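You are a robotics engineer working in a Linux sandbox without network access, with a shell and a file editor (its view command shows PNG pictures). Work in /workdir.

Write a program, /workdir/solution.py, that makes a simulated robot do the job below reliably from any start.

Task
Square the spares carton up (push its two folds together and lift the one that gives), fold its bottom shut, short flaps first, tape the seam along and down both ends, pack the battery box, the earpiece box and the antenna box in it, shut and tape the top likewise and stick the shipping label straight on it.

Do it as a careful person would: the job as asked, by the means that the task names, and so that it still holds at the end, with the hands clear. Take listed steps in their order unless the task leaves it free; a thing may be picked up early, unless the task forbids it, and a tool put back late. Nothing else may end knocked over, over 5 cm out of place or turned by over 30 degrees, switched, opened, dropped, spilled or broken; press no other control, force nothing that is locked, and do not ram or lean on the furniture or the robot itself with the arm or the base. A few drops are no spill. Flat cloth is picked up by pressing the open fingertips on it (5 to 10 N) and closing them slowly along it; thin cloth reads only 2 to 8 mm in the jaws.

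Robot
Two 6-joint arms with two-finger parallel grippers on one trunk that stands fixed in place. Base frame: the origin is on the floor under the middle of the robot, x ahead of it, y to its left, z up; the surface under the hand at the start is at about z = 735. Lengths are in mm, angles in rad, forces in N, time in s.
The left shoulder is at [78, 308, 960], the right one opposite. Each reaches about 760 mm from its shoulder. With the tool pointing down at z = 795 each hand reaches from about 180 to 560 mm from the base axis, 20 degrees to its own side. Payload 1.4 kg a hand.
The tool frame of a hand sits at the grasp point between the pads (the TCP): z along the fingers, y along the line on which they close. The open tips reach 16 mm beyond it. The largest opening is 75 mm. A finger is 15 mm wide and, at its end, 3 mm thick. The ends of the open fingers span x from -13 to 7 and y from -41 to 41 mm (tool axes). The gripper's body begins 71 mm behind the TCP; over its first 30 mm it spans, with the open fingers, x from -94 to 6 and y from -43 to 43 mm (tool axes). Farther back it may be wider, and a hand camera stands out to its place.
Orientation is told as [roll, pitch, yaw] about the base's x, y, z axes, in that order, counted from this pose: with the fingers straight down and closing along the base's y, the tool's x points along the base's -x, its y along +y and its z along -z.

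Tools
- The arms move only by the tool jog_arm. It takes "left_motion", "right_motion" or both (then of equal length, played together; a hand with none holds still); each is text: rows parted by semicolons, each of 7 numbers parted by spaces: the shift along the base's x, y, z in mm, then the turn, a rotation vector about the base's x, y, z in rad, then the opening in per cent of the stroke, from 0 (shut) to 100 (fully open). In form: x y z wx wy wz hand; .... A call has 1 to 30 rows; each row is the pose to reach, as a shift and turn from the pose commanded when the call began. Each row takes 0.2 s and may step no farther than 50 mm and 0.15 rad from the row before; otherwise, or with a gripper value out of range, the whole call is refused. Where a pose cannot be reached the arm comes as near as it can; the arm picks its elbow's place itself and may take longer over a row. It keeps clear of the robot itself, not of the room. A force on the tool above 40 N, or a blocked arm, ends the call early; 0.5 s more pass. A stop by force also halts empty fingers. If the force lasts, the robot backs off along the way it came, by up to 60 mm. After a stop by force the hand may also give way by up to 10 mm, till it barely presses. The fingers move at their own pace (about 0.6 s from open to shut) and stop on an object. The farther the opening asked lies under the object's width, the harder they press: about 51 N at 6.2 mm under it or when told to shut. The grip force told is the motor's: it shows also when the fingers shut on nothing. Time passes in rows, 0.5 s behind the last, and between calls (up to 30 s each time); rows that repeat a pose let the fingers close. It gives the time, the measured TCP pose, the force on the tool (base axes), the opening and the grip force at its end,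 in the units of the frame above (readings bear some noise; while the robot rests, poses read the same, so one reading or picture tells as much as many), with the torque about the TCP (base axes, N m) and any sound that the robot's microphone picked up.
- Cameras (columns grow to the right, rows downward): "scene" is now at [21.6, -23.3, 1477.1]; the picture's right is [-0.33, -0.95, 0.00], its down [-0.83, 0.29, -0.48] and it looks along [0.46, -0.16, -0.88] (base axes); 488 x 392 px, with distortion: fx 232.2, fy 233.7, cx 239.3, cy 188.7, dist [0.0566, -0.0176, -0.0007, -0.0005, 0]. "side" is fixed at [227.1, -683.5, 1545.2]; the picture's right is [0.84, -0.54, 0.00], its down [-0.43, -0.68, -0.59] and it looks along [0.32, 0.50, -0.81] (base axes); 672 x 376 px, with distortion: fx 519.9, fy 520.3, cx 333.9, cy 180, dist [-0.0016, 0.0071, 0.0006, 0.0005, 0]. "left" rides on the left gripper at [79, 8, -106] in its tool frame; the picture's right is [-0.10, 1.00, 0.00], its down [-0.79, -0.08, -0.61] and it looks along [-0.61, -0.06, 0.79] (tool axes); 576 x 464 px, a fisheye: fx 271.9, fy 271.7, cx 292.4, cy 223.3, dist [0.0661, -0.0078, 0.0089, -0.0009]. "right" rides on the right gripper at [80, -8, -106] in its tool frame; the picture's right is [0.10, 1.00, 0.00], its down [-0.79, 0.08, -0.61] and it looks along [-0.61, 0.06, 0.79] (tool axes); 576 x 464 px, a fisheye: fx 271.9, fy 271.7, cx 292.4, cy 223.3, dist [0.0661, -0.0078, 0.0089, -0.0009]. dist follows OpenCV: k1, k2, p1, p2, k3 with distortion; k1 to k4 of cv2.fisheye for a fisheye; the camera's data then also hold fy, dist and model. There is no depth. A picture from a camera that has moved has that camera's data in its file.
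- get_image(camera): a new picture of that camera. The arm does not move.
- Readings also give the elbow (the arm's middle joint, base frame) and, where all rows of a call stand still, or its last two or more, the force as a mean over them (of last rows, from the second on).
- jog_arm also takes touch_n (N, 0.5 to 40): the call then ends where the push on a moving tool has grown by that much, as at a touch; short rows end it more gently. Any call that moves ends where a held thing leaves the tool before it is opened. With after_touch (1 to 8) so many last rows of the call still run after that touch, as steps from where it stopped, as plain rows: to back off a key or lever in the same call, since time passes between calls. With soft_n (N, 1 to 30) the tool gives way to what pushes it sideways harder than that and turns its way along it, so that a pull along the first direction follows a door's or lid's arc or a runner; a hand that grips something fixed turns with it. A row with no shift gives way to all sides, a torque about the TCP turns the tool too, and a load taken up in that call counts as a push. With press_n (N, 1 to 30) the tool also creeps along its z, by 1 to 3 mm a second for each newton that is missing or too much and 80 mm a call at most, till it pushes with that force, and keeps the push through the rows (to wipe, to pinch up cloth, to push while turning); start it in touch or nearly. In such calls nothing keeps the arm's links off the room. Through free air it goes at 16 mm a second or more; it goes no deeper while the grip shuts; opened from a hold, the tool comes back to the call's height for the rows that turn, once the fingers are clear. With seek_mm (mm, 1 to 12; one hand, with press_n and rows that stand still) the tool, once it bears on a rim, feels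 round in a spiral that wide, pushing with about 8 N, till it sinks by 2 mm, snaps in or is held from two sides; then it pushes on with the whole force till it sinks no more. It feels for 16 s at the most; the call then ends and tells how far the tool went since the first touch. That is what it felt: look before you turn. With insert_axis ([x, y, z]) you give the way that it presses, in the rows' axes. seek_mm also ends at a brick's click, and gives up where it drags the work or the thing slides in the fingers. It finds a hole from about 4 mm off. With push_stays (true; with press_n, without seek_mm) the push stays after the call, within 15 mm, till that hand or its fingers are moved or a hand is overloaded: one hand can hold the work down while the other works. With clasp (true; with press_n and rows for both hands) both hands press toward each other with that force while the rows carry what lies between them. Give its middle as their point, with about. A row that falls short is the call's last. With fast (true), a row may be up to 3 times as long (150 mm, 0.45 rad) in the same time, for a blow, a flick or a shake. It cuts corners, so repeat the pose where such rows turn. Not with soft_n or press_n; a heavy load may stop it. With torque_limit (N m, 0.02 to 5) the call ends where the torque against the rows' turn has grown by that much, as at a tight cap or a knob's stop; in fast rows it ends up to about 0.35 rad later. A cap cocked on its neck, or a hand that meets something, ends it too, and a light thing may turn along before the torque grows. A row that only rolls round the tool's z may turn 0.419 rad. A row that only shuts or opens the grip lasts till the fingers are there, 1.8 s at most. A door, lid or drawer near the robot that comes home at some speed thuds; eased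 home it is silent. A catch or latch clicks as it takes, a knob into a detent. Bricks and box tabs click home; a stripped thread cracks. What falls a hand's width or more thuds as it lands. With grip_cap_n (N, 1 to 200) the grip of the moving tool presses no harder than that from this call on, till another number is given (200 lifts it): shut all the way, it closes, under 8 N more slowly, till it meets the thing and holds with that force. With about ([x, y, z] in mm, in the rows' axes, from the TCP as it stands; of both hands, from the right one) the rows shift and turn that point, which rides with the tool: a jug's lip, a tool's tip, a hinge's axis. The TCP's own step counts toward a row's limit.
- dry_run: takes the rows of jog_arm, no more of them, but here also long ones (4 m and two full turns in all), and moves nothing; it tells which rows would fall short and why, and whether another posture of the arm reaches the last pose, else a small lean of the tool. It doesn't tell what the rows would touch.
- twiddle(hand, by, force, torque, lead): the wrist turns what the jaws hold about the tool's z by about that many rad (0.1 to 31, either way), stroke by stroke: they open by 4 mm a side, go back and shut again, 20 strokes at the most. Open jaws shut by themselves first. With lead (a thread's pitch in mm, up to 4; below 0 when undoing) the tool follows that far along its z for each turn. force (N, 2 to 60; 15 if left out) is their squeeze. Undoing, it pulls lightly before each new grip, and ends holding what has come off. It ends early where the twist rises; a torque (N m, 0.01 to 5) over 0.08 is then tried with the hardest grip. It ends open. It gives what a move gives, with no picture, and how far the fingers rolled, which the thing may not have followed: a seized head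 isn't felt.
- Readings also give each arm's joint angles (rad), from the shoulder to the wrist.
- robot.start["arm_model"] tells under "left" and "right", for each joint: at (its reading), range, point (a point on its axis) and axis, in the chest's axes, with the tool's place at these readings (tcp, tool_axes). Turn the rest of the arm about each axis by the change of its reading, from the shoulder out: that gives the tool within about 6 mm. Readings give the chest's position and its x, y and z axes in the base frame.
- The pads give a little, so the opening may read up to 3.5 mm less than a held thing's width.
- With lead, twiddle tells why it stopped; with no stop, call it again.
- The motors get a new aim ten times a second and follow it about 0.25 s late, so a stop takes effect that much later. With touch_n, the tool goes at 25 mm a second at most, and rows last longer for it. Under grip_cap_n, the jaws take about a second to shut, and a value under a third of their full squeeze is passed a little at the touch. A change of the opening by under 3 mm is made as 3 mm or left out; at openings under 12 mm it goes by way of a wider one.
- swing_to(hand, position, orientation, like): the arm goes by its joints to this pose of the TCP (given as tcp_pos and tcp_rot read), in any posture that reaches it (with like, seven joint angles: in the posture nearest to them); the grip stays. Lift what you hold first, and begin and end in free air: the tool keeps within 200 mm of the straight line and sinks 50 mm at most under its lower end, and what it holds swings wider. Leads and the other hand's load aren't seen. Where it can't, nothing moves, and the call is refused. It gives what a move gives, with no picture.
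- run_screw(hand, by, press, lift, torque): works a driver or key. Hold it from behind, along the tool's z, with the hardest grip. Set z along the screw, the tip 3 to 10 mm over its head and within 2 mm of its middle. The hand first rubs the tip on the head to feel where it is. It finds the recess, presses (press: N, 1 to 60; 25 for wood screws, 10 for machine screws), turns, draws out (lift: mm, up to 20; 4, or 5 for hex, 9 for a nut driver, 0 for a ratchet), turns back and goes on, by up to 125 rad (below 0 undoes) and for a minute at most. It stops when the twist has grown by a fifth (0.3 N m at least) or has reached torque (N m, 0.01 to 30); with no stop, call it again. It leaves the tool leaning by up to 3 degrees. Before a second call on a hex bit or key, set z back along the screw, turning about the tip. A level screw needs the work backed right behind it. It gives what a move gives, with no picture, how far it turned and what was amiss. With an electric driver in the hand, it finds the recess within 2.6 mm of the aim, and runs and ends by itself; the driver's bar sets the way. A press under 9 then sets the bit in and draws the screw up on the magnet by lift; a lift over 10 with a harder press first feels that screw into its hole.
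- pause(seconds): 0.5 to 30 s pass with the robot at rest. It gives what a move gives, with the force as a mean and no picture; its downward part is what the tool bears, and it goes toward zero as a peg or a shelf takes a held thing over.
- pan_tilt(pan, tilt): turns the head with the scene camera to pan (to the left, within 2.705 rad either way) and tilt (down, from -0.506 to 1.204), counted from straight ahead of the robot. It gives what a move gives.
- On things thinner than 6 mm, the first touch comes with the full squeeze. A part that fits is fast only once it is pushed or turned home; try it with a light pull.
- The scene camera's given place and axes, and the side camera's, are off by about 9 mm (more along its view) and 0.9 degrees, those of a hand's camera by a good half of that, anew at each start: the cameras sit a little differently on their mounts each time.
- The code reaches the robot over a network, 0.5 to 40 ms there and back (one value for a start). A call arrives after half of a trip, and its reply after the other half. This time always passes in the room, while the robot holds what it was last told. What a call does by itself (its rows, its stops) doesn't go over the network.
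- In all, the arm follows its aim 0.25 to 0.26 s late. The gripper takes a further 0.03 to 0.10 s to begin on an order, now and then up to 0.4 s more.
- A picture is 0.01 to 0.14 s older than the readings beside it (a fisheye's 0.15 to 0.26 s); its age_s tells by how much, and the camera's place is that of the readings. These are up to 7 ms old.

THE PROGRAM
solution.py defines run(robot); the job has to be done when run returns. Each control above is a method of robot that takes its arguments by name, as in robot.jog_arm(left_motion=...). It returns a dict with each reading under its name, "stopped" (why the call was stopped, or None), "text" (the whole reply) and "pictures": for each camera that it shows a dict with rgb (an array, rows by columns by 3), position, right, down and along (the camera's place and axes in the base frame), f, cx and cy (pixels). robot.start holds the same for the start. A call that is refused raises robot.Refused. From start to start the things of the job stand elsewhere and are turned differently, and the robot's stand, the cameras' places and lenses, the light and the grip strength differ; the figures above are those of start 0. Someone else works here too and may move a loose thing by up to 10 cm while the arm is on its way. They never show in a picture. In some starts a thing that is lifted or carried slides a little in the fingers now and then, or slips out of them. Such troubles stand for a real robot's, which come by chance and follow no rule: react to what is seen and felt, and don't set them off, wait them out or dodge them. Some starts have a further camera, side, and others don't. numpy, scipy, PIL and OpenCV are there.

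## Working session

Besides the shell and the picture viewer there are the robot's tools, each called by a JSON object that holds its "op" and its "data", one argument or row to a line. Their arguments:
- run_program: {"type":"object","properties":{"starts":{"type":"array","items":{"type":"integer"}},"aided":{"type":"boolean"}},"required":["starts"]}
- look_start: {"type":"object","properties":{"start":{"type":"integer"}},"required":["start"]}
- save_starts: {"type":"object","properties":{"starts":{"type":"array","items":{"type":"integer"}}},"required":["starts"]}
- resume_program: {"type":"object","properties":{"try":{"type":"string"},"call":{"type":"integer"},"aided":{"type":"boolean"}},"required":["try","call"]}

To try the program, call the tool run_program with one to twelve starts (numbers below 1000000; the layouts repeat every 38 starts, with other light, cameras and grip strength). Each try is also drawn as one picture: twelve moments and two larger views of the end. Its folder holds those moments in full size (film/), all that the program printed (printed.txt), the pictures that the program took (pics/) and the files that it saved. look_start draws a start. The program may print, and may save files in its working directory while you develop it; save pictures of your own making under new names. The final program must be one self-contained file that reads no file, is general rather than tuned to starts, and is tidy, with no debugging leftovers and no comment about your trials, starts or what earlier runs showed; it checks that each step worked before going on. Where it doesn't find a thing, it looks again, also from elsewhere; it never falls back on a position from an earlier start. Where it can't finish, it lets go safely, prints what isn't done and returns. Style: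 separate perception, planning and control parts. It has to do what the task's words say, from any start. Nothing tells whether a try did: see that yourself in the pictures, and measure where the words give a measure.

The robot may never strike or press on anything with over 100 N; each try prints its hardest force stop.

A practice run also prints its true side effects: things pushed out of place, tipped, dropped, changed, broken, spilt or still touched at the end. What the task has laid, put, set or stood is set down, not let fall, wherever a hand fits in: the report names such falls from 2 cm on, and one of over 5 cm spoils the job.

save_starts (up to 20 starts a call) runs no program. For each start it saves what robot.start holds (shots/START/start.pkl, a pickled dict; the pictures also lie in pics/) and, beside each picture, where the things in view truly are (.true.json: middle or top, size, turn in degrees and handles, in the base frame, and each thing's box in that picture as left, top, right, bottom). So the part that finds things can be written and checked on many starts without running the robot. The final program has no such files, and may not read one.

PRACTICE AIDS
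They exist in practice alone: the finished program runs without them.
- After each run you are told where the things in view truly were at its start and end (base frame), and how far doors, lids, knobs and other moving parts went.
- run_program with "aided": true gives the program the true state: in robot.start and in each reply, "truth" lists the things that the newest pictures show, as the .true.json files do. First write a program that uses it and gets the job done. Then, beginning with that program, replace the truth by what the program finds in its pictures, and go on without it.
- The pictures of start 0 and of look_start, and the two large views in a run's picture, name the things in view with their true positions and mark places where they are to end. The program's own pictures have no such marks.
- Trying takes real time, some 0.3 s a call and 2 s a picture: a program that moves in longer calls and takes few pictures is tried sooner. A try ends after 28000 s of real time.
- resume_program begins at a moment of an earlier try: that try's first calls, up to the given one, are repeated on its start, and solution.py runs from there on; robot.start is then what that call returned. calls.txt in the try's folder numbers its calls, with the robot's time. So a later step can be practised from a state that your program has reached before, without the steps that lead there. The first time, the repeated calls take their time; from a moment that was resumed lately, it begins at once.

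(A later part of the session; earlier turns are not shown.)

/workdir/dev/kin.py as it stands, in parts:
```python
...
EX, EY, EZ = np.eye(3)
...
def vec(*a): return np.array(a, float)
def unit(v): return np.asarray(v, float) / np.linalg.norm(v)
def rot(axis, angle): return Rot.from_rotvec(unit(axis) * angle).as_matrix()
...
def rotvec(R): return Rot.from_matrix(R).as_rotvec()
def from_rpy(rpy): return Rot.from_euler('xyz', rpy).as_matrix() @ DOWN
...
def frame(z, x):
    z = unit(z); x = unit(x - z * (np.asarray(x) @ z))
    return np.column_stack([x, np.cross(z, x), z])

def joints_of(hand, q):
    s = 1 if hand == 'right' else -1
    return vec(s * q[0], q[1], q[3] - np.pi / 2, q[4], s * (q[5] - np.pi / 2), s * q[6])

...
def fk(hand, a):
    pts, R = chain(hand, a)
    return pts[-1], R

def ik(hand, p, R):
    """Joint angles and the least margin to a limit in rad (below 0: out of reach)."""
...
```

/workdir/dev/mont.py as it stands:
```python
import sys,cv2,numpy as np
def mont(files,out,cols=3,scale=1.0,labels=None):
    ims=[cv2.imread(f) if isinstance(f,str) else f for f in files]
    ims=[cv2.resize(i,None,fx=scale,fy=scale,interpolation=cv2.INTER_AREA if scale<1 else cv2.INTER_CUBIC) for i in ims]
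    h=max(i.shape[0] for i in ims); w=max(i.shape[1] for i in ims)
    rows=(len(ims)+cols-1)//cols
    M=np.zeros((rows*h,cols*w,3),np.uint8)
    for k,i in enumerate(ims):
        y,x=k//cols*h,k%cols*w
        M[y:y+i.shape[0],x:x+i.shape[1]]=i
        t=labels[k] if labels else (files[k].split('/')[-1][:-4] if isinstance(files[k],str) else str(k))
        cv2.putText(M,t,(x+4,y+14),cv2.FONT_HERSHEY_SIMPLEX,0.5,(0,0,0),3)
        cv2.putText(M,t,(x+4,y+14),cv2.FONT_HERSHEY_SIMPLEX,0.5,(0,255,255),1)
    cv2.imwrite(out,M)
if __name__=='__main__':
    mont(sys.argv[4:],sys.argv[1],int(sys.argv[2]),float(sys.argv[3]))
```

{"op": "run_program", "data": {
  "starts": [23],
  "aided": true
}}

```text
start 23: the program ran to its end; ended at 4 s after 6 calls; force stops 0; side effects: none; picture: runs/003_start23/film.png
truly, at the start (base frame, mm): spares carton middle [400.0, -95.0, 737.0], turned -90.0 degrees; battery box middle [295.0, 110.0, 749.0], turned 0.0 degrees; spares carton inside top [355.0, -95.0, 823.0], turned -90.0 degrees; earpiece box middle [443.0, 87.0, 751.0], turned -73.0 degrees; antenna box middle [368.0, 259.0, 748.0], turned 5.0 degrees; shipping label middle [550.0, 150.0, 810.0], turned -90.0 degrees; spares carton front bottom flap middle [306.0, -95.0, 737.0], turned to 0.0 degrees (shut 90.0, open 0.0); spares carton left bottom flap middle [310.0, -60.0, 744.0], turned to 0.0 degrees (shut 90.0, open 0.0); spares carton left wall middle [400.0, -60.0, 744.0], turned to 2.0 degrees (shut 90.0, open 0.0); spares carton back bottom flap middle [306.0, -265.0, 747.0], turned to 0.0 degrees (shut 90.0, open 0.0); spares carton back wall middle [400.0, -265.0, 747.0], turned to 178.0 degrees (shut 90.0, open 0.0); spares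 carton left top flap middle [490.0, -60.0, 744.0], turned to 0.0 degrees (shut 90.0, open 0.0); spares carton front top flap middle [494.0, -95.0, 737.0], turned to 0.0 degrees (shut 90.0, open 0.0); spares carton back top flap middle [494.0, -265.0, 747.0], turned to 0.0 degrees (shut 90.0, open 0.0); label feeder middle [576.0, 150.0, 772.0], turned -90.0 degrees; red tape gun middle [414.0, -516.0, 764.0], turned 10.0 degrees
truly, at the end (base frame, mm): spares carton middle [400.0, -95.0, 737.0], turned -90.0 degrees; battery box middle [295.0, 110.0, 749.0], turned 0.0 degrees; spares carton inside top [355.0, -95.0, 823.0], turned -90.0 degrees; earpiece box middle [443.0, 87.0, 751.0], turned -73.0 degrees; antenna box middle [368.0, 259.0, 748.0], turned 5.0 degrees; shipping label middle [550.0, 150.0, 810.0], turned -90.0 degrees; red tape gun middle [414.0, -516.0, 764.0], turned 10.0 degrees; spares carton right bottom flap middle [310.0, -300.0, 740.0], turned to -0.0 degrees (shut 90.0, open 0.0); spares carton right wall middle [400.0, -300.0, 740.0], turned to 2.0 degrees (shut 90.0, open 0.0); spares carton back bottom flap middle [306.0, -265.0, 747.0], turned to 0.0 degrees (shut 90.0, open 0.0); spares carton back wall middle [400.0, -265.0, 747.0], turned to 178.0 degrees (shut 90.0, open 0.0); spares carton back top flap middle [494.0, -265.0, 747.0], turned to 0.0 degrees (shut 90.0, open 0.0)
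truly, parts that move: spares carton front bottom flap turns from 90 (shut) to 0 (open) degrees: 0 at the start, 0 to 0 on the way, 0 at the end; spares carton left bottom flap turns from 90 (shut) to 0 (open) degrees: 0 at the start, 0 to 0 on the way, 0 at the end; spares carton left wall turns from 90 (shut) to 0 (open) degrees: 2 at the start, 2 to 2 on the way, 2 at the end; spares carton back bottom flap turns from 90 (shut) to 0 (open) degrees: 0 at the start, 0 to 0 on the way, 0 at the end; spares carton back wall turns from 90 (shut) to 0 (open) degrees: 178 at the start, 178 to 178 on the way, 178 at the end; spares carton left top flap turns from 90 (shut) to 0 (open) degrees: 0 at the start, 0 to 0 on the way, 0 at the end; spares carton front top flap turns from 90 (shut) to 0 (open) degrees: 0 at the start, 0 to 0 on the way, 0 at the end; spares carton back top flap turns from 90 (shut) to 0 (open) degrees: 0 at the start, 0 to 0 on the way, 0 at the end
{'name': 'spares carton inside', 'top': [355.0, -95.0, 823.0], 'size': [228.0, 158.0], 'yaw': -90.0}, {'name': 'earpiece box', 'centre': [443.0, 87.0, 751.0], 'size': [70.0, 50.0, 32.0], 'yaw': -73.0, 'tilt': 0, 'foot_top_z': [735.0, 767.0]}, {'name': 'antenna box', 'centre': [368.0, 259.0, 748.0], 'size': [120.0, 34.0, 26.0], 'yaw': 5.0, 'tilt': 0, 'foot_top_z': [735.0, 761.0]}, {'name': 'shipping label', 'centre': [550.0, 150.0, 810.0], 'size': [76.0, 114.0, 0.0], 'yaw': -90.0, 'tilt': 0, 'foot_top_z': [809.0, 811.0]}, {'name': 'red tape gun', 'centre': [414.0, -516.0, 764.0], 'size': [307.0, 125.0, 58.0], 'yaw': 10.0, 'tilt': 0, 'foot_top_z': [735.0, 793.0], 'handles': [[325.0, -549.0, 764.0]]}, {'name': 'spares carton right bottom flap', 'centre': [310.0, -300.0, 740.0], 'handles': [[275.0, -273.0, 739.0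]], 'moves': 'turns', 'axis': [0.0, 1.0, -0.03], 'pivot': [353.0, -300.0, 740.0], 'now': -0.0, 'shut_open': [90.0, 0.0]}, {'name': 'spares carton right wall', 'centre': [400.0, -300.0, 740.0], 'moves': 'turns', 'axis': [-1.0, 0.0, 0.0], 'pivot': [400.0, -215.0, 738.0], 'now': 2.0, 'shut_open': [90.0, 0.0]}, {'name': 'spares carton back bottom flap', 'centre': [306.0, -265.0, 747.0], 'handles': [[271.0, -304.0, 747.0]], 'moves': 'turns', 'axis': [0.0, -1.0, 0.0], 'pivot': [349.0, -265.0, 747.0], 'now': 0.0, 'shut_open': [90.0, 0.0]}, {'name': 'spares carton back wall', 'centre': [400.0, -265.0, 747.0], 'moves': 'turns', 'axis': [-1.0, 0.0, 0.0], 'pivot': [400.0, -385.0, 745.0], 'now': 178.0, 'shut_open': [90.0, 0.0]}, {'name': 'spares carton back top flap', 'centre': [494.0, -265.0, 747.0], 'handles': [[529.0, -265.0, 747.0]], 'moves': 'turns', 'axis': [0.0, 1.0, 0.0], 'pivot': [451.0, -265.0, 747.0], 'now': 0.0, 'shut_open': [90.0, 0.0]}], 'pictures': {}}
t: 4.4
left_tcp_pos: [256.2, 470.4, 987.0]
left_tcp_rot: [0.012, -0.004, 0.0]
left_wrist_force: [-0.1, 0.2, 0.2]
left_torque: [0.05, 0.04, 0.01]
left_width: 74.9
left_grip_force: 0.2
left_joint angles: [-0.613, 0.075, 0.0, 1.719, 1.337, 1.58, -0.613]
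left_elbow: [92.8, 322.9, 1223.2]
right_tcp_pos: [305.9, -531.5, 952.1]
right_tcp_rot: [-0.005, 0.002, -0.003]
right_wrist_force: [-0.7, 0.8, -0.2]
right_torque: [-0.05, 0.05, 0.0]
right_width: 74.9
right_grip_force: 0.1
right_joint angles: [-0.672, 0.382, 0.0, 1.478, 1.279, 1.576, -0.668]
right_elbow: [152.9, -374.1, 1204.9]
chest position: [-0.1, 0.0, 960.0]
chest axes: [[1.0, 0.0, 0.0], [0.0, 1.0, 0.0], [0.0, 0.0, 1.0]]
head pan, tilt: [-0.3, 1.002] []
```

```bash
cd /workdir; ls -R runs; cat runs/003_start23/calls.txt; cut -c1-700 runs/003_start23/printed.txt | grep -v -e ^left_ -e ^right_ -e ^chest | head -40
```

```text
runs:
003_start23

runs/003_start23:
calls.txt
film
film.png
pics
printed.txt
solution.py

runs/003_start23/film:
00_0s.png
01_0s.png
02_0s.png
03_3s.png
04_3s.png
05_3s.png
06_3s.png
07_3s.png
08_3s.png
09_4s.png
10_4s.png
11_4s.png

runs/003_start23/pics:
000_left.json
000_left.png
000_right.json
000_right.png
000_scene.json
000_scene.png
000_side.json
000_side.png
003_right.json
003_right.png
005_scene.json
005_scene.png
1 1.2 s jog_arm
2 3.1 s jog_arm
3 3.1 s get_image
4 3.1 s dry_run
5 3.2 s get_image
6 4.4 s pan_tilt
/workdir/runs/003_start23 True
['Refused', 'start']
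dict_keys(['stopped', 'text', 't', 'left_tcp_pos', 'left_tcp_rot', 'left_wrist_force', 'left_torque', 'left_width', 'left_grip_force', 'left_joint angles', 'left_elbow', 'right_tcp_pos', 'right_tcp_rot', 'right_wrist_force', 'right_torque', 'right_width', 'right_grip_force', 'right_joint angles', 'right_elbow', 'chest position', 'chest axes', 'head pan, tilt', 'truth', 'pictures', 'arm_model'])
0.6425235271453857 t: 1.2
right joints allow a turn about the tool's z of: [1.92, -2.269]
head pan, tilt: [0.059, 1.056] ['stopped', 'text', 't', 'left_tcp_pos', 'left_tcp_rot', 'left_wrist_force', 'left_torque', 'left_width', 'left_grip_force', 'left_joint angles', 'left_elbow', 'right_tcp_pos', 'right_tcp_rot', 'right_wrist_force', 'right_torque', 'right_width', 'right_grip_force', 'right_joint angles', 'right_elbow', "right joints allow a turn about the tool's z of", 'chest position', 'chest axes', 'head pan, tilt', 'truth', 'pictures'] []
1.0203869342803955 t: 3.1
right joints allow a turn about the tool's z of: [2.793, -1.396]
head pan, tilt: [0.059, 1.056]
0.9720363616943359 taken ['stopped', 'text', 'taken', 'truth', 'pictures']
[{'name': 'spares carton', 'centre': [400.0, -95.0, 737.0], 'size': [240.0, 101.0, 4.0], 'yaw': -90.0, 'tilt': 0, 'foot_top_z': [735.0, 738.0]}, {'name': 'battery box', 'centre': [295.0, 110.0, 749.0], 'size': [90.0, 52.0, 28.0], 'yaw': 0.0, 'tilt': 0, 'foot_top_z': [735.0, 763.0]}, {'name': 'spares carton inside', 'top': [355.0, -95.0, 823.0], 'size': [228.0, 158.0], 'yaw': -90.0}, {'name': 'earpiece box', 'centre': [443.0, 87.0, 751.0], 'size': [70.0, 50.0, 32.0], 'yaw': -73.0, 'tilt': 0, 'foot_top_z': [735.0, 767.0]}, {'name': 'antenna box', 'centre': [368.0, 259.0, 748.0], 'size': [120.0, 34.0, 26.0], 'yaw': 5.0, 'tilt': 0, 'foot_top_z': [735.0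, 761.0]}, {'name': 'shipping label', 'centr
{'stopped': None, 'text': 'right hand would fall short: row 1 (row 1: joint 4 at its end (1 is at the shoulder); short by 493.0 mm and 0.0 rad; no clear posture reaches the last pose from here)', 'right hand would fall short': 'row 1 (row 1: joint 4 at its end (1 is at the shoulder); short by 493.0 mm and 0.0 rad; no clear posture reaches the last pose from here)', 'truth': [{'name': 'spares carton', 'centre': [400.0, -95.0, 737.0], 'size': [240.0, 101.0, 4.0], 'yaw': -90.0, 'tilt': 0, 'foot_top_z': [735.0, 738.0]}, {'name': 'battery box', 'centre': [295.0, 110.0, 749.0], 'size': [90.0, 52.0, 28.0], 'yaw': 0.0, 'tilt': 0, 'foot_top_z': [735.0, 763.0]}, {'name': 'spares carton inside', 'top':
t: 4.4
head pan, tilt: [-0.3, 1.002] []
```

View /workdir/runs/003_start23/film.png

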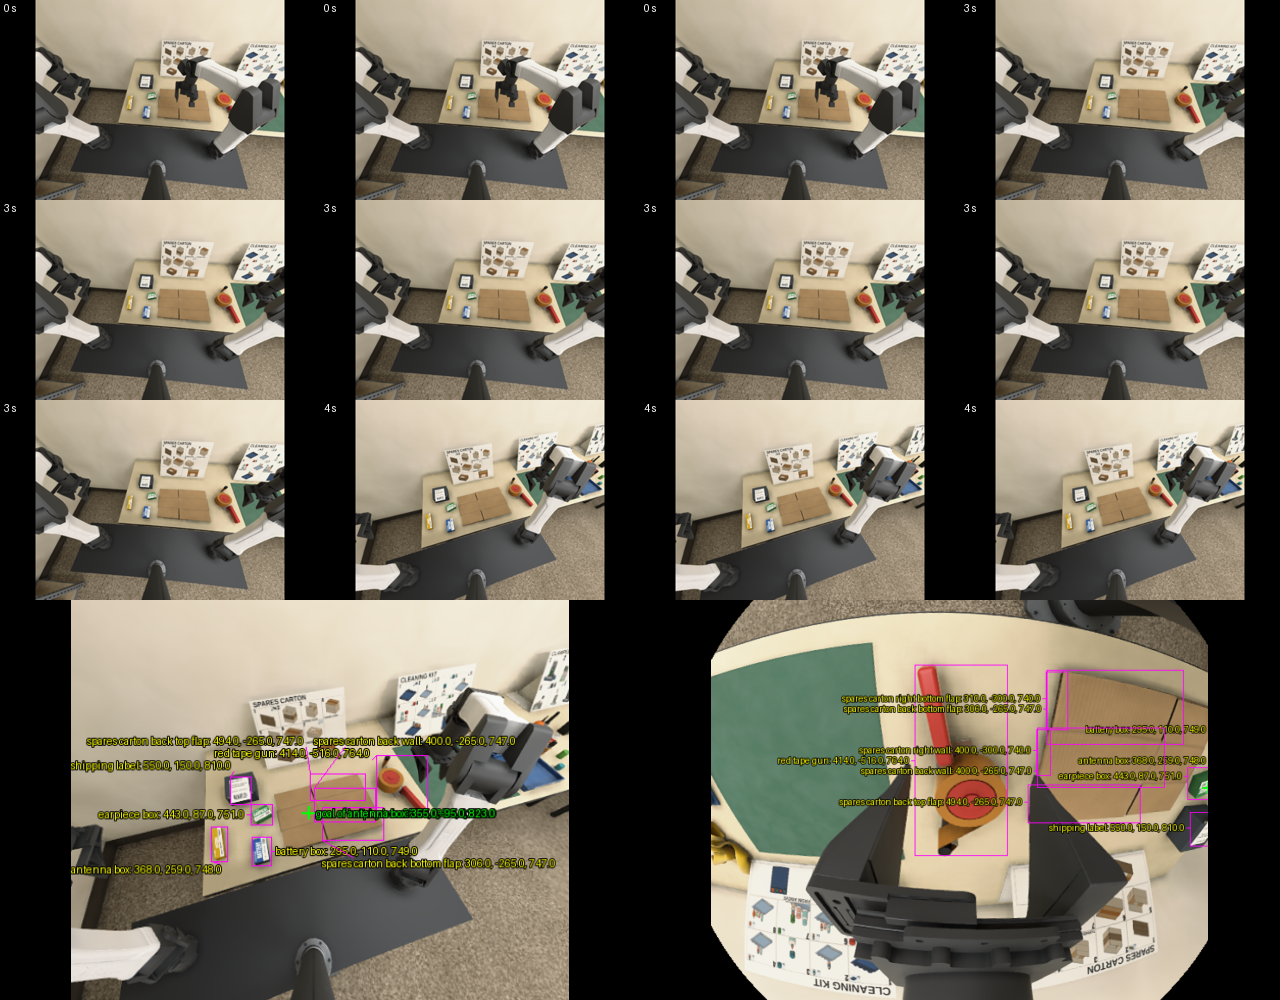

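```bash
cd /workdir; cat > dev/cam.py <<'E'
import numpy as np, cv2
from kin import *

class View:
    """One picture with its camera: maps between pixels and the base frame."""
    def __init__(self, pic):
        self.rgb = pic.get('rgb')
        self.pos = np.array(pic['position'], float)
        u, _, vt = np.linalg.svd(np.column_stack([pic['right'], pic['down'], pic['along']]))
        self.R = u @ vt
        self.f = vec(pic['f'], pic.get('fy', pic['f']))
        self.c = vec(pic['cx'], pic['cy'])
        self.dist = np.array(pic.get('dist', np.zeros(5)), float)
        self.fisheye = pic.get('model') == 'fisheye'

    def project(self, pts):
        pts = np.asarray(pts, float)
        q = (pts.reshape(-1, 3) - self.pos) @ self.R
        k = self.dist
        if self.fisheye:
            r = np.hypot(q[:, 0], q[:, 1]) + 1e-9
            t = np.minimum(np.arctan2(r, q[:, 2]), 1.7)
            t2 = t * t
            xy = q[:, :2] * (t * (1 + t2 * (k[0] + t2 * (k[1] + t2 * (k[2] + t2 * k[3])))) / r)[:, None]
        else:
            xy = q[:, :2] / np.maximum(q[:, 2:], 1e-3)
            x, y = xy.T
            r2 = np.minimum(x * x + y * y, 3.5)
            g = 1 + r2 * (k[0] + r2 * (k[1] + r2 * k[4]))
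            xy = np.column_stack([x * g + 2 * k[2] * x * y + k[3] * (r2 + 2 * x * x),
                                  y * g + k[2] * (r2 + 2 * y * y) + 2 * k[3] * x * y])
        return (xy * self.f + self.c).reshape(pts.shape[:-1] + (2,))

    def rays(self, px):
        px = np.asarray(px, float)
        xy = (px.reshape(-1, 2) - self.c) / self.f
        k = self.dist
        if self.fisheye:
            d = np.hypot(*xy.T) + 1e-9
            t = d.copy()
            for _ in range(12):
                t2 = t * t
                t = d / (1 + t2 * (k[0] + t2 * (k[1] + t2 * (k[2] + t2 * k[3]))))
            q = np.column_stack([xy * (np.sin(t) / d)[:, None], np.cos(t)])
        else:
            xy = cv2.undistortPoints(xy[:, None], np.eye(3), k)[:, 0]
            q = np.column_stack([xy, np.ones(len(xy))])
            q /= np.linalg.norm(q, axis=1)[:, None]
        return (q @ self.R.T).reshape(px.shape[:-1] + (3,))

    def on_plane(self, px, z, normal=EZ):
        d = self.rays(px)
        return self.pos + d * ((z - self.pos @ normal) / (d @ normal))[..., None]

    def sample(self, pts, image=None):
        px = self.project(pts).astype(np.float32)
        return cv2.remap(self.rgb if image is None else image, px[..., 0], px[..., 1], cv2.INTER_LINEAR)
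E
cat > dev/ctl.py <<'E'
import numpy as np
from kin import *
from cam import View

HANDS = ('left', 'right')

class Body:
    def __init__(self, robot):
        self.robot = robot
        self.state = robot.start
        self.cmd = {h: self.pose(h) for h in HANDS}
        self.grip = {h: min(100.0, self.state[h + '_width'] / 0.749) for h in HANDS}

    def pose(self, hand):
        return np.array(self.state[hand + '_tcp_pos'], float), from_rpy(self.state[hand + '_tcp_rot'])
    def force(self, hand): return np.array(self.state[hand + '_wrist_force'], float)
    def width(self, hand): return self.state[hand + '_width']
    def joints(self, hand): return joints_of(hand, self.state[hand + '_joint angles'])

    def look(self, camera):
        return View(self.robot.get_image(camera=camera)['pictures'][camera])

    def play(self, rows, **options):
        """rows: hand -> list of (position, axes, opening), one for each 0.2 s."""
        n = max(len(r) for r in rows.values())
        rows = {h: list(r) + [r[-1]] * (n - len(r)) for h, r in rows.items()}
        for i in range(0, n, 30):
            args = {}
            for h, r in rows.items():
                p0, R0 = self.cmd[h]
                args[h + '_motion'] = '; '.join(
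                    '%.2f %.2f %.2f %.4f %.4f %.4f %.1f' % (*(p - p0), *rotvec(R @ R0.T), g) for p, R, g in r[i:i + 30])
            self.state = self.robot.jog_arm(**args, **options)
            for h, r in rows.items():
                p, R, self.grip[h] = r[i:i + 30][-1]
                self.cmd[h] = self.pose(h) if self.state['stopped'] else (p, R)
            if self.state['stopped']:
                return False
        return True

    def go(self, step=35.0, turn=0.13, **kw):
        """left= / right=: lists of (position, axes[, opening]); lists of equal length run in step."""
        ways = {h: kw.pop(h) for h in HANDS if kw.get(h) is not None}
        for h in HANDS: kw.pop(h, None)
        ways = {h: [w] if isinstance(w, tuple) else list(w) for h, w in ways.items()}
        count = max(len(w) for w in ways.values())
        last = {h: (*self.cmd[h], self.grip[h]) for h in ways}
        rows = {h: [] for h in ways}
        for i in range(count):
            aim = {}
            for h, w in ways.items():
                t = tuple(w[min(i, len(w) - 1)]) + (None,)
                aim[h] = tuple(last[h][k] if t[k] is None else t[k] for k in range(3))
            n = max(max(np.linalg.norm(aim[h][0] - last[h][0]) / step,
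                        np.linalg.norm(rotvec(aim[h][1] @ last[h][1].T)) / turn) for h in ways)
            n = max(1, int(np.ceil(n - 1e-6)))
            for h in ways:
                (p0, R0, g0), (p1, R1, g1) = last[h], aim[h]
                w = rotvec(R1 @ R0.T)
                rows[h] += [(p0 + (p1 - p0) * k / n, Rot.from_rotvec(w * k / n).as_matrix() @ R0, g1) for k in range(1, n + 1)]
            last = aim
        return self.play(rows, **kw)

    def travel(self, step=45.0, **aims):
        """Goes to the poses along straight lines in joint space."""
        ways = {}
        for h, (p, R) in aims.items():
            a0, a1 = ik(h, *self.cmd[h])[0], ik(h, p, R)[0]
            ways[h] = (a0, a1)
        n = 1
        while True:
            rows = {h: [(*fk(h, a0 + (a1 - a0) * k / n), self.grip[h]) for k in range(n + 1)] for h, (a0, a1) in ways.items()}
            if all(np.linalg.norm(b[0] - a[0]) < step and np.linalg.norm(rotvec(b[1] @ a[1].T)) < 0.14
                   for r in rows.values() for a, b in zip(r, r[1:])):
                return self.play({h: r[1:] for h, r in rows.items()})
            n += 1

    def jaws(self, **kw):
        opts = {k: kw.pop(k) for k in list(kw) if k not in HANDS}
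        return self.play({h: [(*self.cmd[h], g)] for h, g in kw.items()}, **opts)
E
cat > dev/dbg.py <<'E'
import pickle,os,sys,json,time,traceback,numpy as np
np.set_printoptions(precision=1,suppress=True,linewidth=200)
_f=None
def log(*a):
    global _f
    if _f is None: _f=open('log.txt','a')
    print(*a,file=_f,flush=True)
class Spy:
    """dev wrapper: logs every call"""
    def __init__(s,robot):
        s._r=robot; s.start=robot.start; s.Refused=robot.Refused; s.n=0; s.truth={}; s.hist=open('hist.pkl','ab'); s.last=robot.start
        s._t(robot.start); s.t0=time.time()
    def _t(s,r):
        for t in r.get('truth') or []: s.truth[t['name']]=t
    def __getattr__(s,name):
        f=getattr(s._r,name)
        def g(**kw):
            s.n+=1
            try: r=f(**kw)
            except s.Refused as e:
                log('#%d %s REFUSED %s'%(s.n,name,e)); raise
            s._t(r)
            if 'left_tcp_pos' in r: s.last=r
            pickle.dump((s.n,name,kw,{k:v for k,v in r.items() if k!='pictures'}),s.hist); s.hist.flush()
            if name!='get_image':
                hs=[h for h in('left','right') if h+'_motion' in kw or kw.get('hand')==h]
                o={k:v for k,v in kw.items() if 'motion' not in k}
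                known=('stopped','text','t','truth','pictures','chest position','chest axes','head pan, tilt')
                ex={k:v for k,v in r.items() if k not in known and not any(k==h+x for h in('left','right') for x in('_tcp_pos','_tcp_rot','_wrist_force','_torque','_width','_grip_force','_joint angles','_elbow'," joints allow a turn about the tool's z of"))}
                log('#%d t%.0f'%(s.n,r.get('t',0)),name if name!='jog_arm' else '',o or '',*['%s %s F%s w%.1f'%(h[0].upper(),np.array(r[h+'_tcp_pos']).round().astype(int),np.array(r[h+'_wrist_force']).round().astype(int),r[h+'_width']) for h in hs if h+'_tcp_pos' in r],'STOP '+str(r['stopped']) if r.get('stopped') else '',ex or '')
            else: log('#%d pic %s'%(s.n,kw['camera']))
            return r
        return g
    def carton(s,tag=''):
        T=s.truth
        log(tag,'CARTON',{k.replace('spares carton','').replace(' flap','').strip():(t.get('now') if 'now' in t else (t.get('centre',t.get('top')),t.get('yaw'),t.get('tilt'))) for k,t in T.items() if 'carton' in k})
E
cat > solution.py <<'E'
import sys
sys.path.insert(0,'/workdir/dev')
from dbg import *
from ctl import *
CAMP=vec(80,-8,-106); CAMZ=unit([-0.61,0.06,0.79])
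def aim(hand,target,d,dist):
    best=None
    for a in np.arange(0,6.28,0.1):
        c=rot(d,a)@frame(d,EZ+0.01*EX)
        R=c@frame(CAMZ,EX).T
        p=target-unit(d)*dist-R@CAMP
        q,m=ik(hand,p,R)
        lo=min((p+R@vec(x,y,z))[2] for x,y,z in[(0,45,16),(0,-45,16),(-94,45,-71),(-94,-45,-71),(95,0,-106)])
        sc=min(m,0.2)+min(lo-810,0)/100-0.02*np.abs(q[3:]).sum()
        if best is None or sc>best[0]: best=(sc,p,R,m,lo)
    log('aim',best[3],best[4])
    return best[1:]
def run(robot):
    robot=Spy(robot); B=Body(robot)
    for tgt,d,dist in [((414,-516,764),(0,0,-1),260),((520,-510,764),(0.2,0,-1),200),((400,-540,764),(0.1,0,-1),200),((450,-530,764),(0.3,-1,-1),240),((450,-530,764),(0.7,0.5,-1),260),((450,-530,764),(1,-0.1,-0.9),280),((480,-530,764),(0.3,-1,-0.6),260)]:
        p,R,m,lo=aim('right',vec(*tgt),unit(d),dist)
        if m<0 or lo<800: continue
        B.travel(right=(p,R)); B.look('right')
E
```

```text
(no output)
```

{"op": "run_program", "data": {
  "starts": [23],
  "aided": true
}}

```text
start 23: the program ran to its end; ended at 27 s after 14 calls; force stops 0; side effects: none; picture: runs/004_start23/film.png
truly, at the start (base frame, mm): spares carton middle [400.0, -95.0, 737.0], turned -90.0 degrees; battery box middle [295.0, 110.0, 749.0], turned 0.0 degrees; spares carton inside top [355.0, -95.0, 823.0], turned -90.0 degrees; earpiece box middle [443.0, 87.0, 751.0], turned -73.0 degrees; antenna box middle [368.0, 259.0, 748.0], turned 5.0 degrees; shipping label middle [550.0, 150.0, 810.0], turned -90.0 degrees; spares carton front bottom flap middle [306.0, -95.0, 737.0], turned to 0.0 degrees (shut 90.0, open 0.0); spares carton left bottom flap middle [310.0, -60.0, 744.0], turned to 0.0 degrees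 (shut 90.0, open 0.0); spares carton left wall middle [400.0, -60.0, 744.0], turned to 2.0 degrees (shut 90.0, open 0.0); spares carton back bottom flap middle [306.0, -265.0, 747.0], turned to 0.0 degrees (shut 90.0, open 0.0); spares carton back wall middle [400.0, -265.0, 747.0], turned to 178.0 degrees (shut 90.0, open 0.0); spares carton left top flap middle [490.0, -60.0, 744.0], turned to 0.0 degrees (shut 90.0, open 0.0); spares carton front top flap middle [494.0, -95.0, 737.0], turned to 0.0 degrees (shut 90.0, open 0.0); spares carton back top flap middle [494.0, -265.0, 747.0], turned to 0.0 degrees (shut 90.0, open 0.0); label feeder middle [576.0, 150.0, 772.0], turned -90.0 degrees; red tape gun middle [414.0, -516.0, 764.0], turned 10.0 degrees
truly, at the end (base frame, mm): spares carton middle [400.0, -95.0, 737.0], turned -90.0 degrees; battery box middle [295.0, 110.0, 749.0], turned 0.0 degrees; spares carton inside top [355.0, -95.0, 823.0], turned -90.0 degrees; earpiece box middle [443.0, 87.0, 751.0], turned -73.0 degrees; antenna box middle [368.0, 259.0, 748.0], turned 5.0 degrees; shipping label middle [550.0, 150.0, 810.0], turned -90.0 degrees; red tape gun middle [355.0, -553.0, 764.0], turned 8.0 degrees; spares carton back top flap middle [494.0, -265.0, 747.0], turned to 0.0 degrees (shut 90.0, open 0.0); spares carton back wall middle [400.0, -265.0, 747.0], turned to 178.0 degrees (shut 90.0, open 0.0); spares carton back bottom flap middle [306.0, -265.0, 747.0], turned to 0.0 degrees (shut 90.0, open 0.0); spares carton front top flap middle [494.0, -95.0, 737.0], turned to 0.0 degrees (shut 90.0, open 0.0); spares carton front bottom flap middle [306.0, -95.0, 737.0], turned to 0.0 degrees (shut 90.0, open 0.0); spares carton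 left top flap middle [490.0, -60.0, 744.0], turned to 0.0 degrees (shut 90.0, open 0.0); spares carton left wall middle [400.0, -60.0, 744.0], turned to 2.0 degrees (shut 90.0, open 0.0); spares carton left bottom flap middle [310.0, -60.0, 744.0], turned to 0.0 degrees (shut 90.0, open 0.0); leaflet middle [784.0, -180.0, 868.0], turned -90.0 degrees
truly, parts that move: spares carton front bottom flap turns from 90 (shut) to 0 (open) degrees: 0 at the start, 0 to 0 on the way, 0 at the end; spares carton left bottom flap turns from 90 (shut) to 0 (open) degrees: 0 at the start, 0 to 0 on the way, 0 at the end; spares carton left wall turns from 90 (shut) to 0 (open) degrees: 2 at the start, 2 to 2 on the way, 2 at the end; spares carton back bottom flap turns from 90 (shut) to 0 (open) degrees: 0 at the start, 0 to 0 on the way, 0 at the end; spares carton back wall turns from 90 (shut) to 0 (open) degrees: 178 at the start, 178 to 178 on the way, 178 at the end; spares carton left top flap turns from 90 (shut) to 0 (open) degrees: 0 at the start, 0 to 0 on the way, 0 at the end; spares carton front top flap turns from 90 (shut) to 0 (open) degrees: 0 at the start, 0 to 0 on the way, 0 at the end; spares carton back top flap turns from 90 (shut) to 0 (open) degrees: 0 at the start, 0 to 0 on the way, 0 at the end
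```

```bash
cd /workdir; d=$(ls -d runs/* | tail -1); cat $d/log.txt; python3 dev/mont.py v/a.png 3 1.15 $(ls $d/pics/*right.png | tail -n +2)
```

```text
aim 0.3038951083114003 875.625161774229
#1 t3   R [ 412 -518  892] F[-7  2  0] w74.9  
#2 pic right
aim 0.5023680688765331 810.3714668249023
#3 t8   R [ 508 -508  831] F[-4  5  1] w74.9  
#4 pic right
aim 0.2612157424541104 812.0002956985127
#5 t13   R [ 392 -540  828] F[ 2  0 -1] w74.9  
#6 pic right
aim 0.94488509574184 810.8259347570736
#7 t17   R [ 428 -454  835] F[ 2 -1  0] w74.9  
#8 pic right
aim 0.3223284582617476 824.8241543713941
#9 t22   R [ 383 -579  858] F[ 3 -1 -1] w74.9  
#10 pic right
aim 0.8414897476631527 840.5372889208613
#11 t24   R [ 340 -520  862] F[-2  0  1] w74.9  
#12 pic right
aim 0.8372092166904774 809.9145837526788
#13 t27   R [ 448 -424  827] F[-1  0  0] w74.9  
#14 pic right
```

View /workdir/v/a.png

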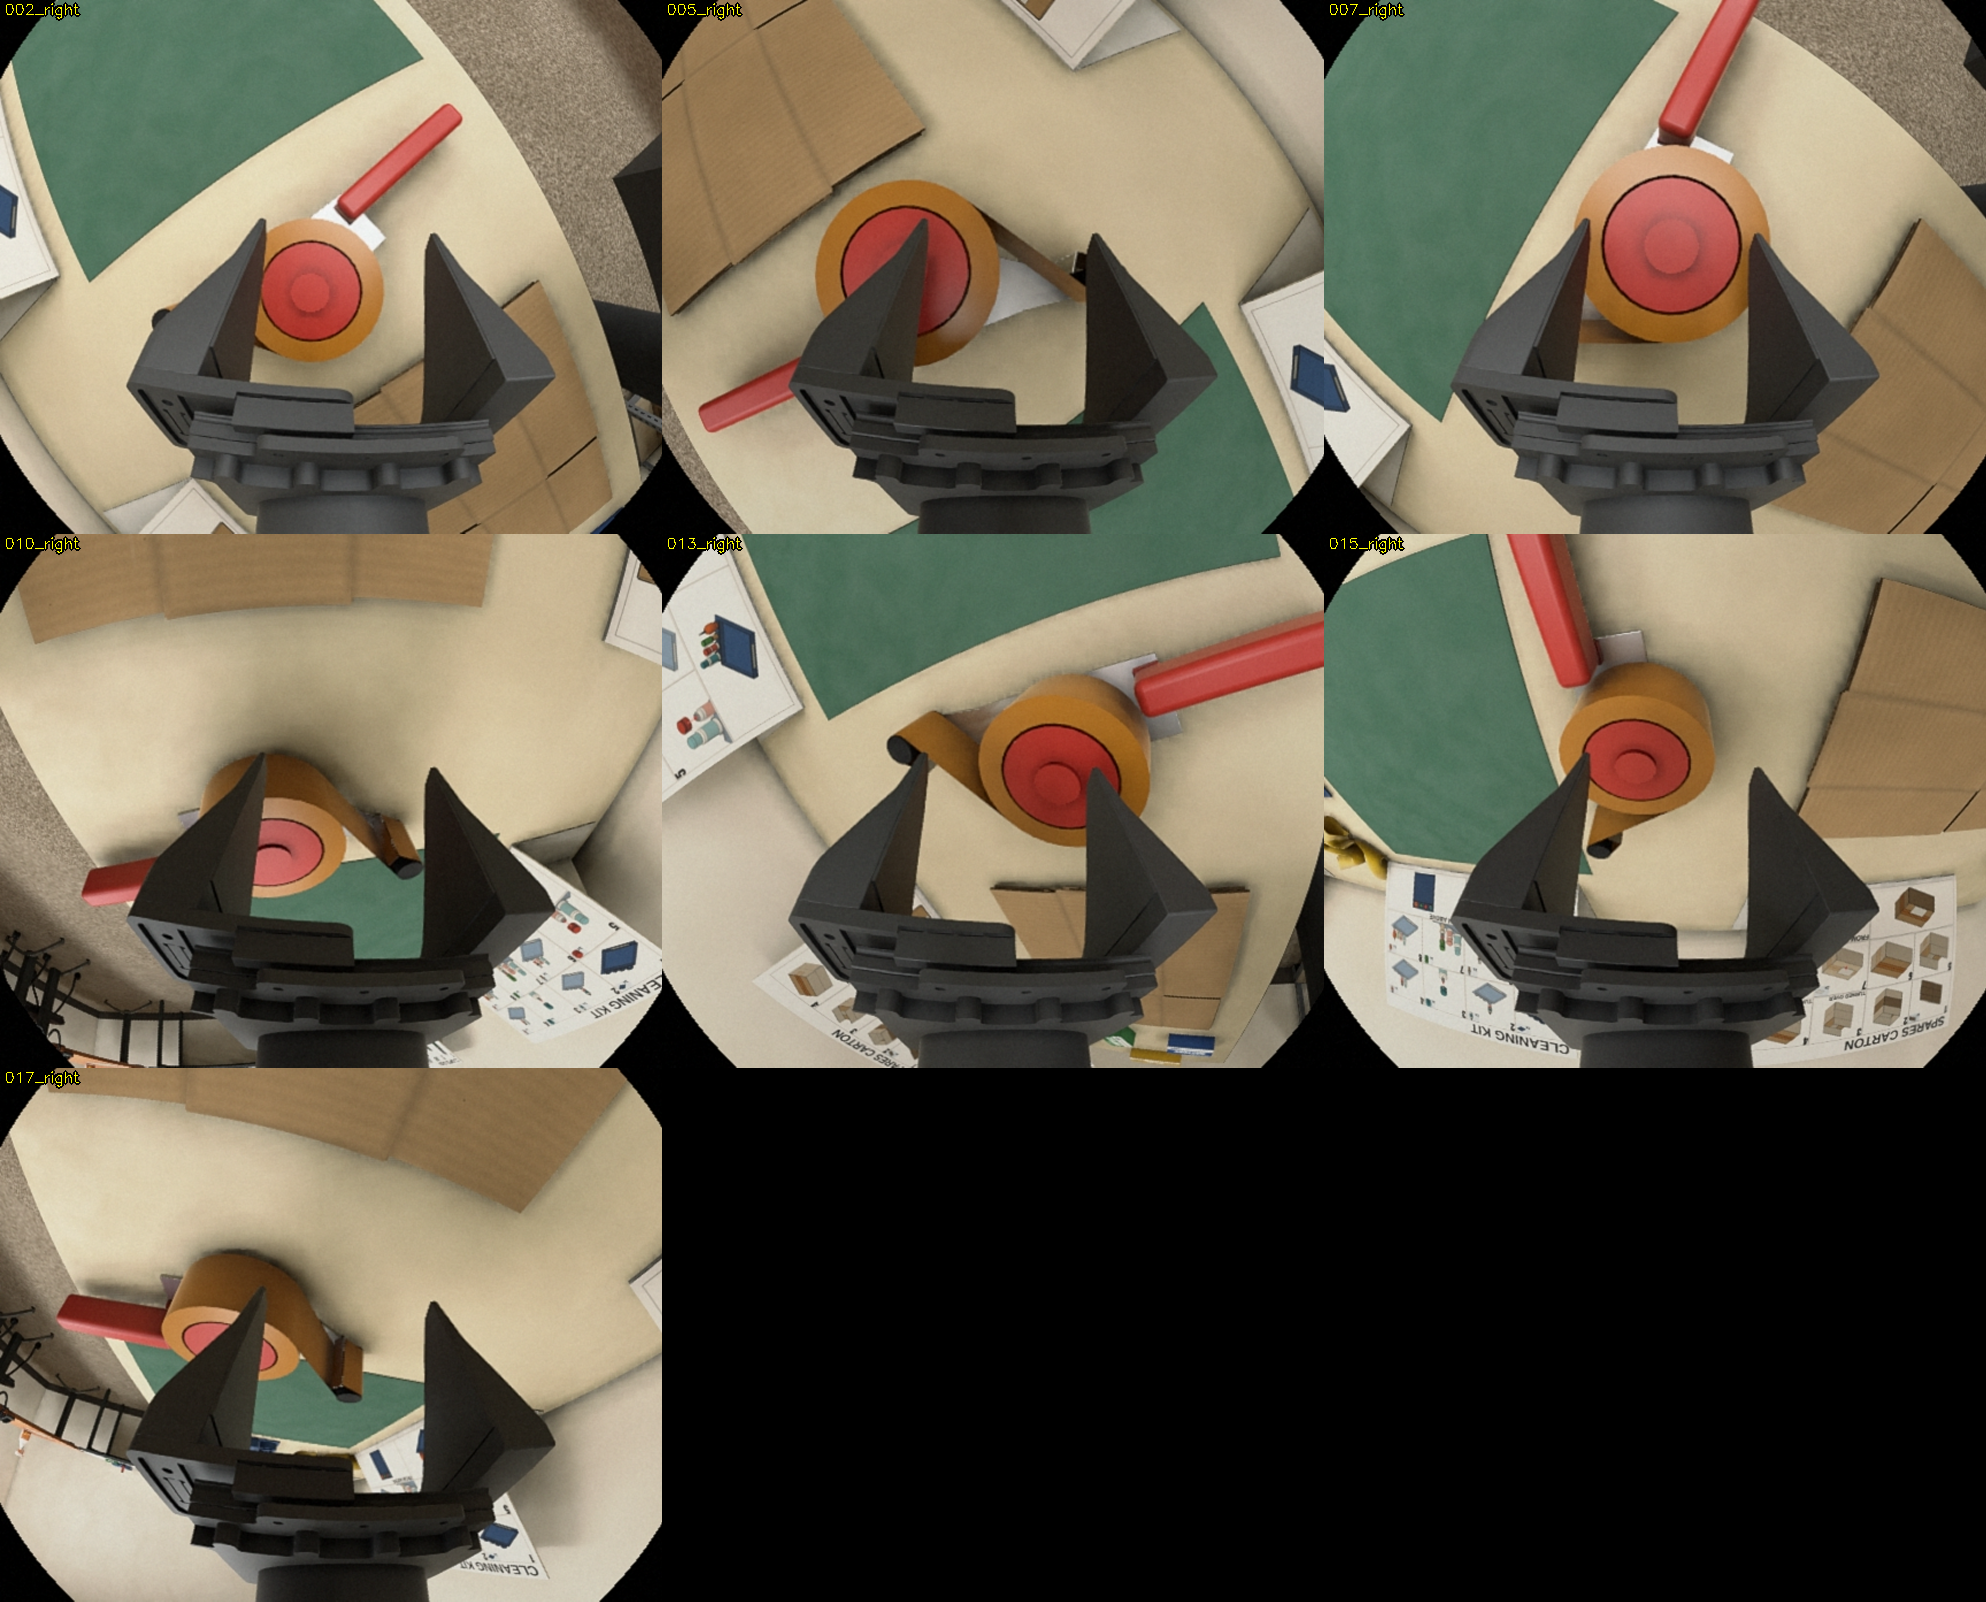

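```bash
cd /workdir; cat > solution.py <<'E'
import sys
sys.path.insert(0,'/workdir/dev')
from dbg import *
from ctl import *
CAMP=vec(80,-8,-106); CAMZ=unit(unit([-0.61,0.06,0.79])-0.55*unit([-0.79,0.08,-0.61]))
def aim(hand,target,d,dist):
    best=None
    for a in np.arange(0,6.28,0.1):
        c=rot(d,a)@frame(d,EZ+0.01*EX)
        R=c@frame(CAMZ,EX).T
        p=target-unit(d)*dist-R@CAMP
        q,m=ik(hand,p,R)
        lo=min((p+R@vec(x,y,z))[2] for x,y,z in[(0,45,16),(0,-45,16),(-94,45,-71),(-94,-45,-71),(95,0,-106)])
        sc=min(m,0.2)+min(lo-805,0)/100-0.02*np.abs(q[3:]).sum()
        if best is None or sc>best[0]: best=(sc,p,R,m,lo)
    log('aim',best[3],best[4])
    return best[1:]
def run(robot):
    robot=Spy(robot); B=Body(robot)
    B.look('right')
    T=(500,-560,770)
    for tgt,d,dist in [(T,(0,0,-1),170),(T,(0.1,-0.5,-1),180),(T,(0,-1,-0.8),200),(T,(-0.4,-1,-0.7),200),(T,(-0.3,0,-1),200),(T,(0.1,0.6,-1),200),((400,-560,770),(0,0,-1),260)]:
        p,R,m,lo=aim('right',vec(*tgt),unit(d),dist)
        if m<0 or lo<797: continue
        B.go(right=(B.cmd['right'][0]+vec(0,0,40),None))
        B.travel(right=(p+vec(0,0,30),R)); B.go(right=(p,R)); B.go(right=(p,R)); B.look('right')
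E
```

```text
(no output)
```

{"op": "resume_program", "data": {
  "try": "004_start23",
  "call": 13,
  "aided": true
}}

```text
start 23: the program ran to its end; ended at 56 s after 26 calls; force stops 0; side effects: none; picture: runs/005_start23/film.png
truly, at the start (base frame, mm): spares carton middle [400.0, -95.0, 737.0], turned -90.0 degrees; battery box middle [295.0, 110.0, 749.0], turned 0.0 degrees; spares carton inside top [355.0, -95.0, 823.0], turned -90.0 degrees; earpiece box middle [443.0, 87.0, 751.0], turned -73.0 degrees; antenna box middle [368.0, 259.0, 748.0], turned 5.0 degrees; shipping label middle [550.0, 150.0, 810.0], turned -90.0 degrees; spares carton front bottom flap middle [306.0, -95.0, 737.0], turned to 0.0 degrees (shut 90.0, open 0.0); spares carton left bottom flap middle [310.0, -60.0, 744.0], turned to 0.0 degrees (shut 90.0, open 0.0); spares carton left wall middle [400.0, -60.0, 744.0], turned to 2.0 degrees (shut 90.0, open 0.0); spares carton back bottom flap middle [306.0, -265.0, 747.0], turned to 0.0 degrees (shut 90.0, open 0.0); spares carton back wall middle [400.0, -265.0, 747.0], turned to 178.0 degrees (shut 90.0, open 0.0); spares carton left top flap middle [490.0, -60.0, 744.0], turned to 0.0 degrees (shut 90.0, open 0.0); spares carton front top flap middle [494.0, -95.0, 737.0], turned to 0.0 degrees (shut 90.0, open 0.0); spares carton back top flap middle [494.0, -265.0, 747.0], turned to 0.0 degrees (shut 90.0, open 0.0); label feeder middle [576.0, 150.0, 772.0], turned -90.0 degrees; red tape gun middle [414.0, -516.0, 764.0], turned 10.0 degrees
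truly, at the end (base frame, mm): spares carton middle [400.0, -95.0, 737.0], turned -90.0 degrees; battery box middle [295.0, 110.0, 749.0], turned 0.0 degrees; spares carton inside top [355.0, -95.0, 823.0], turned -90.0 degrees; earpiece box middle [443.0, 87.0, 751.0], turned -73.0 degrees; antenna box middle [368.0, 259.0, 748.0], turned 5.0 degrees; shipping label middle [550.0, 150.0, 810.0], turned -90.0 degrees; red tape gun middle [355.0, -553.0, 764.0], turned 8.0 degrees; spares carton right wall middle [400.0, -300.0, 740.0], turned to 2.0 degrees (shut 90.0, open 0.0); spares carton right top flap middle [490.0, -300.0, 740.0], turned to -0.0 degrees (shut 90.0, open 0.0); spares carton back wall middle [400.0, -265.0, 747.0], turned to 178.0 degrees (shut 90.0, open 0.0); spares carton right bottom flap middle [310.0, -300.0, 740.0], turned to -0.0 degrees (shut 90.0, open 0.0); spares carton back top flap middle [494.0, -265.0, 747.0], turned to 0.0 degrees (shut 90.0, open 0.0); spares carton back bottom flap middle [306.0, -265.0, 747.0], turned to 0.0 degrees (shut 90.0, open 0.0); spares carton front top flap middle [494.0, -95.0, 737.0], turned to 0.0 degrees (shut 90.0, open 0.0)
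truly, parts that move: spares carton front bottom flap turns from 90 (shut) to 0 (open) degrees: 0 at the start, 0 to 0 on the way, 0 at the end; spares carton left bottom flap turns from 90 (shut) to 0 (open) degrees: 0 at the start, 0 to 0 on the way, 0 at the end; spares carton left wall turns from 90 (shut) to 0 (open) degrees: 2 at the start, 2 to 2 on the way, 2 at the end; spares carton back bottom flap turns from 90 (shut) to 0 (open) degrees: 0 at the start, 0 to 0 on the way, 0 at the end; spares carton back wall turns from 90 (shut) to 0 (open) degrees: 178 at the start, 178 to 178 on the way, 178 at the end; spares carton left top flap turns from 90 (shut) to 0 (open) degrees: 0 at the start, 0 to 0 on the way, 0 at the end; spares carton front top flap turns from 90 (shut) to 0 (open) degrees: 0 at the start, 0 to 0 on the way, 0 at the end; spares carton back top flap turns from 90 (shut) to 0 (open) degrees: 0 at the start, 0 to 0 on the way, 0 at the end
```

```bash
cd /workdir; d=$(ls -d runs/* | tail -1); echo $d; grep aim $d/log.txt; ls $d/pics | grep png | tr '\n' ' '; python3 - <<E
import sys,glob,json,cv2; sys.path.insert(0,'dev')
from cam import *; from mont import mont
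ims=[]
for f in sorted(glob.glob('$d/pics/*right.png'))[-7:]:
    im=cv2.imread(f); V=View(json.load(open(f[:-3]+'json')))
    u,v=V.project(vec(495,-555,765)).round().astype(int)
    im=cv2.copyMakeBorder(im,100,100,100,100,cv2.BORDER_CONSTANT)
    ims.append(im[v+25:v+175,u+25:u+175])
mont(ims,'v/a.png',4,3)
E
```

```text
runs/005_start23
aim 0.2695810309095594 806.3613594908411
aim 0.45144687429705643 829.7872088082938
aim 0.732047623757793 854.4136351959456
aim 0.10764582667693601 847.8895905981261
aim -2.3083575332094597e-05 827.5471068195619
aim -0.06496107406729568 854.4134862841815
aim 0.2544676270359558 896.3613594908411
018_right.png 025_right.png 031_right.png 037_right.png 042_right.png 048_right.png 
```

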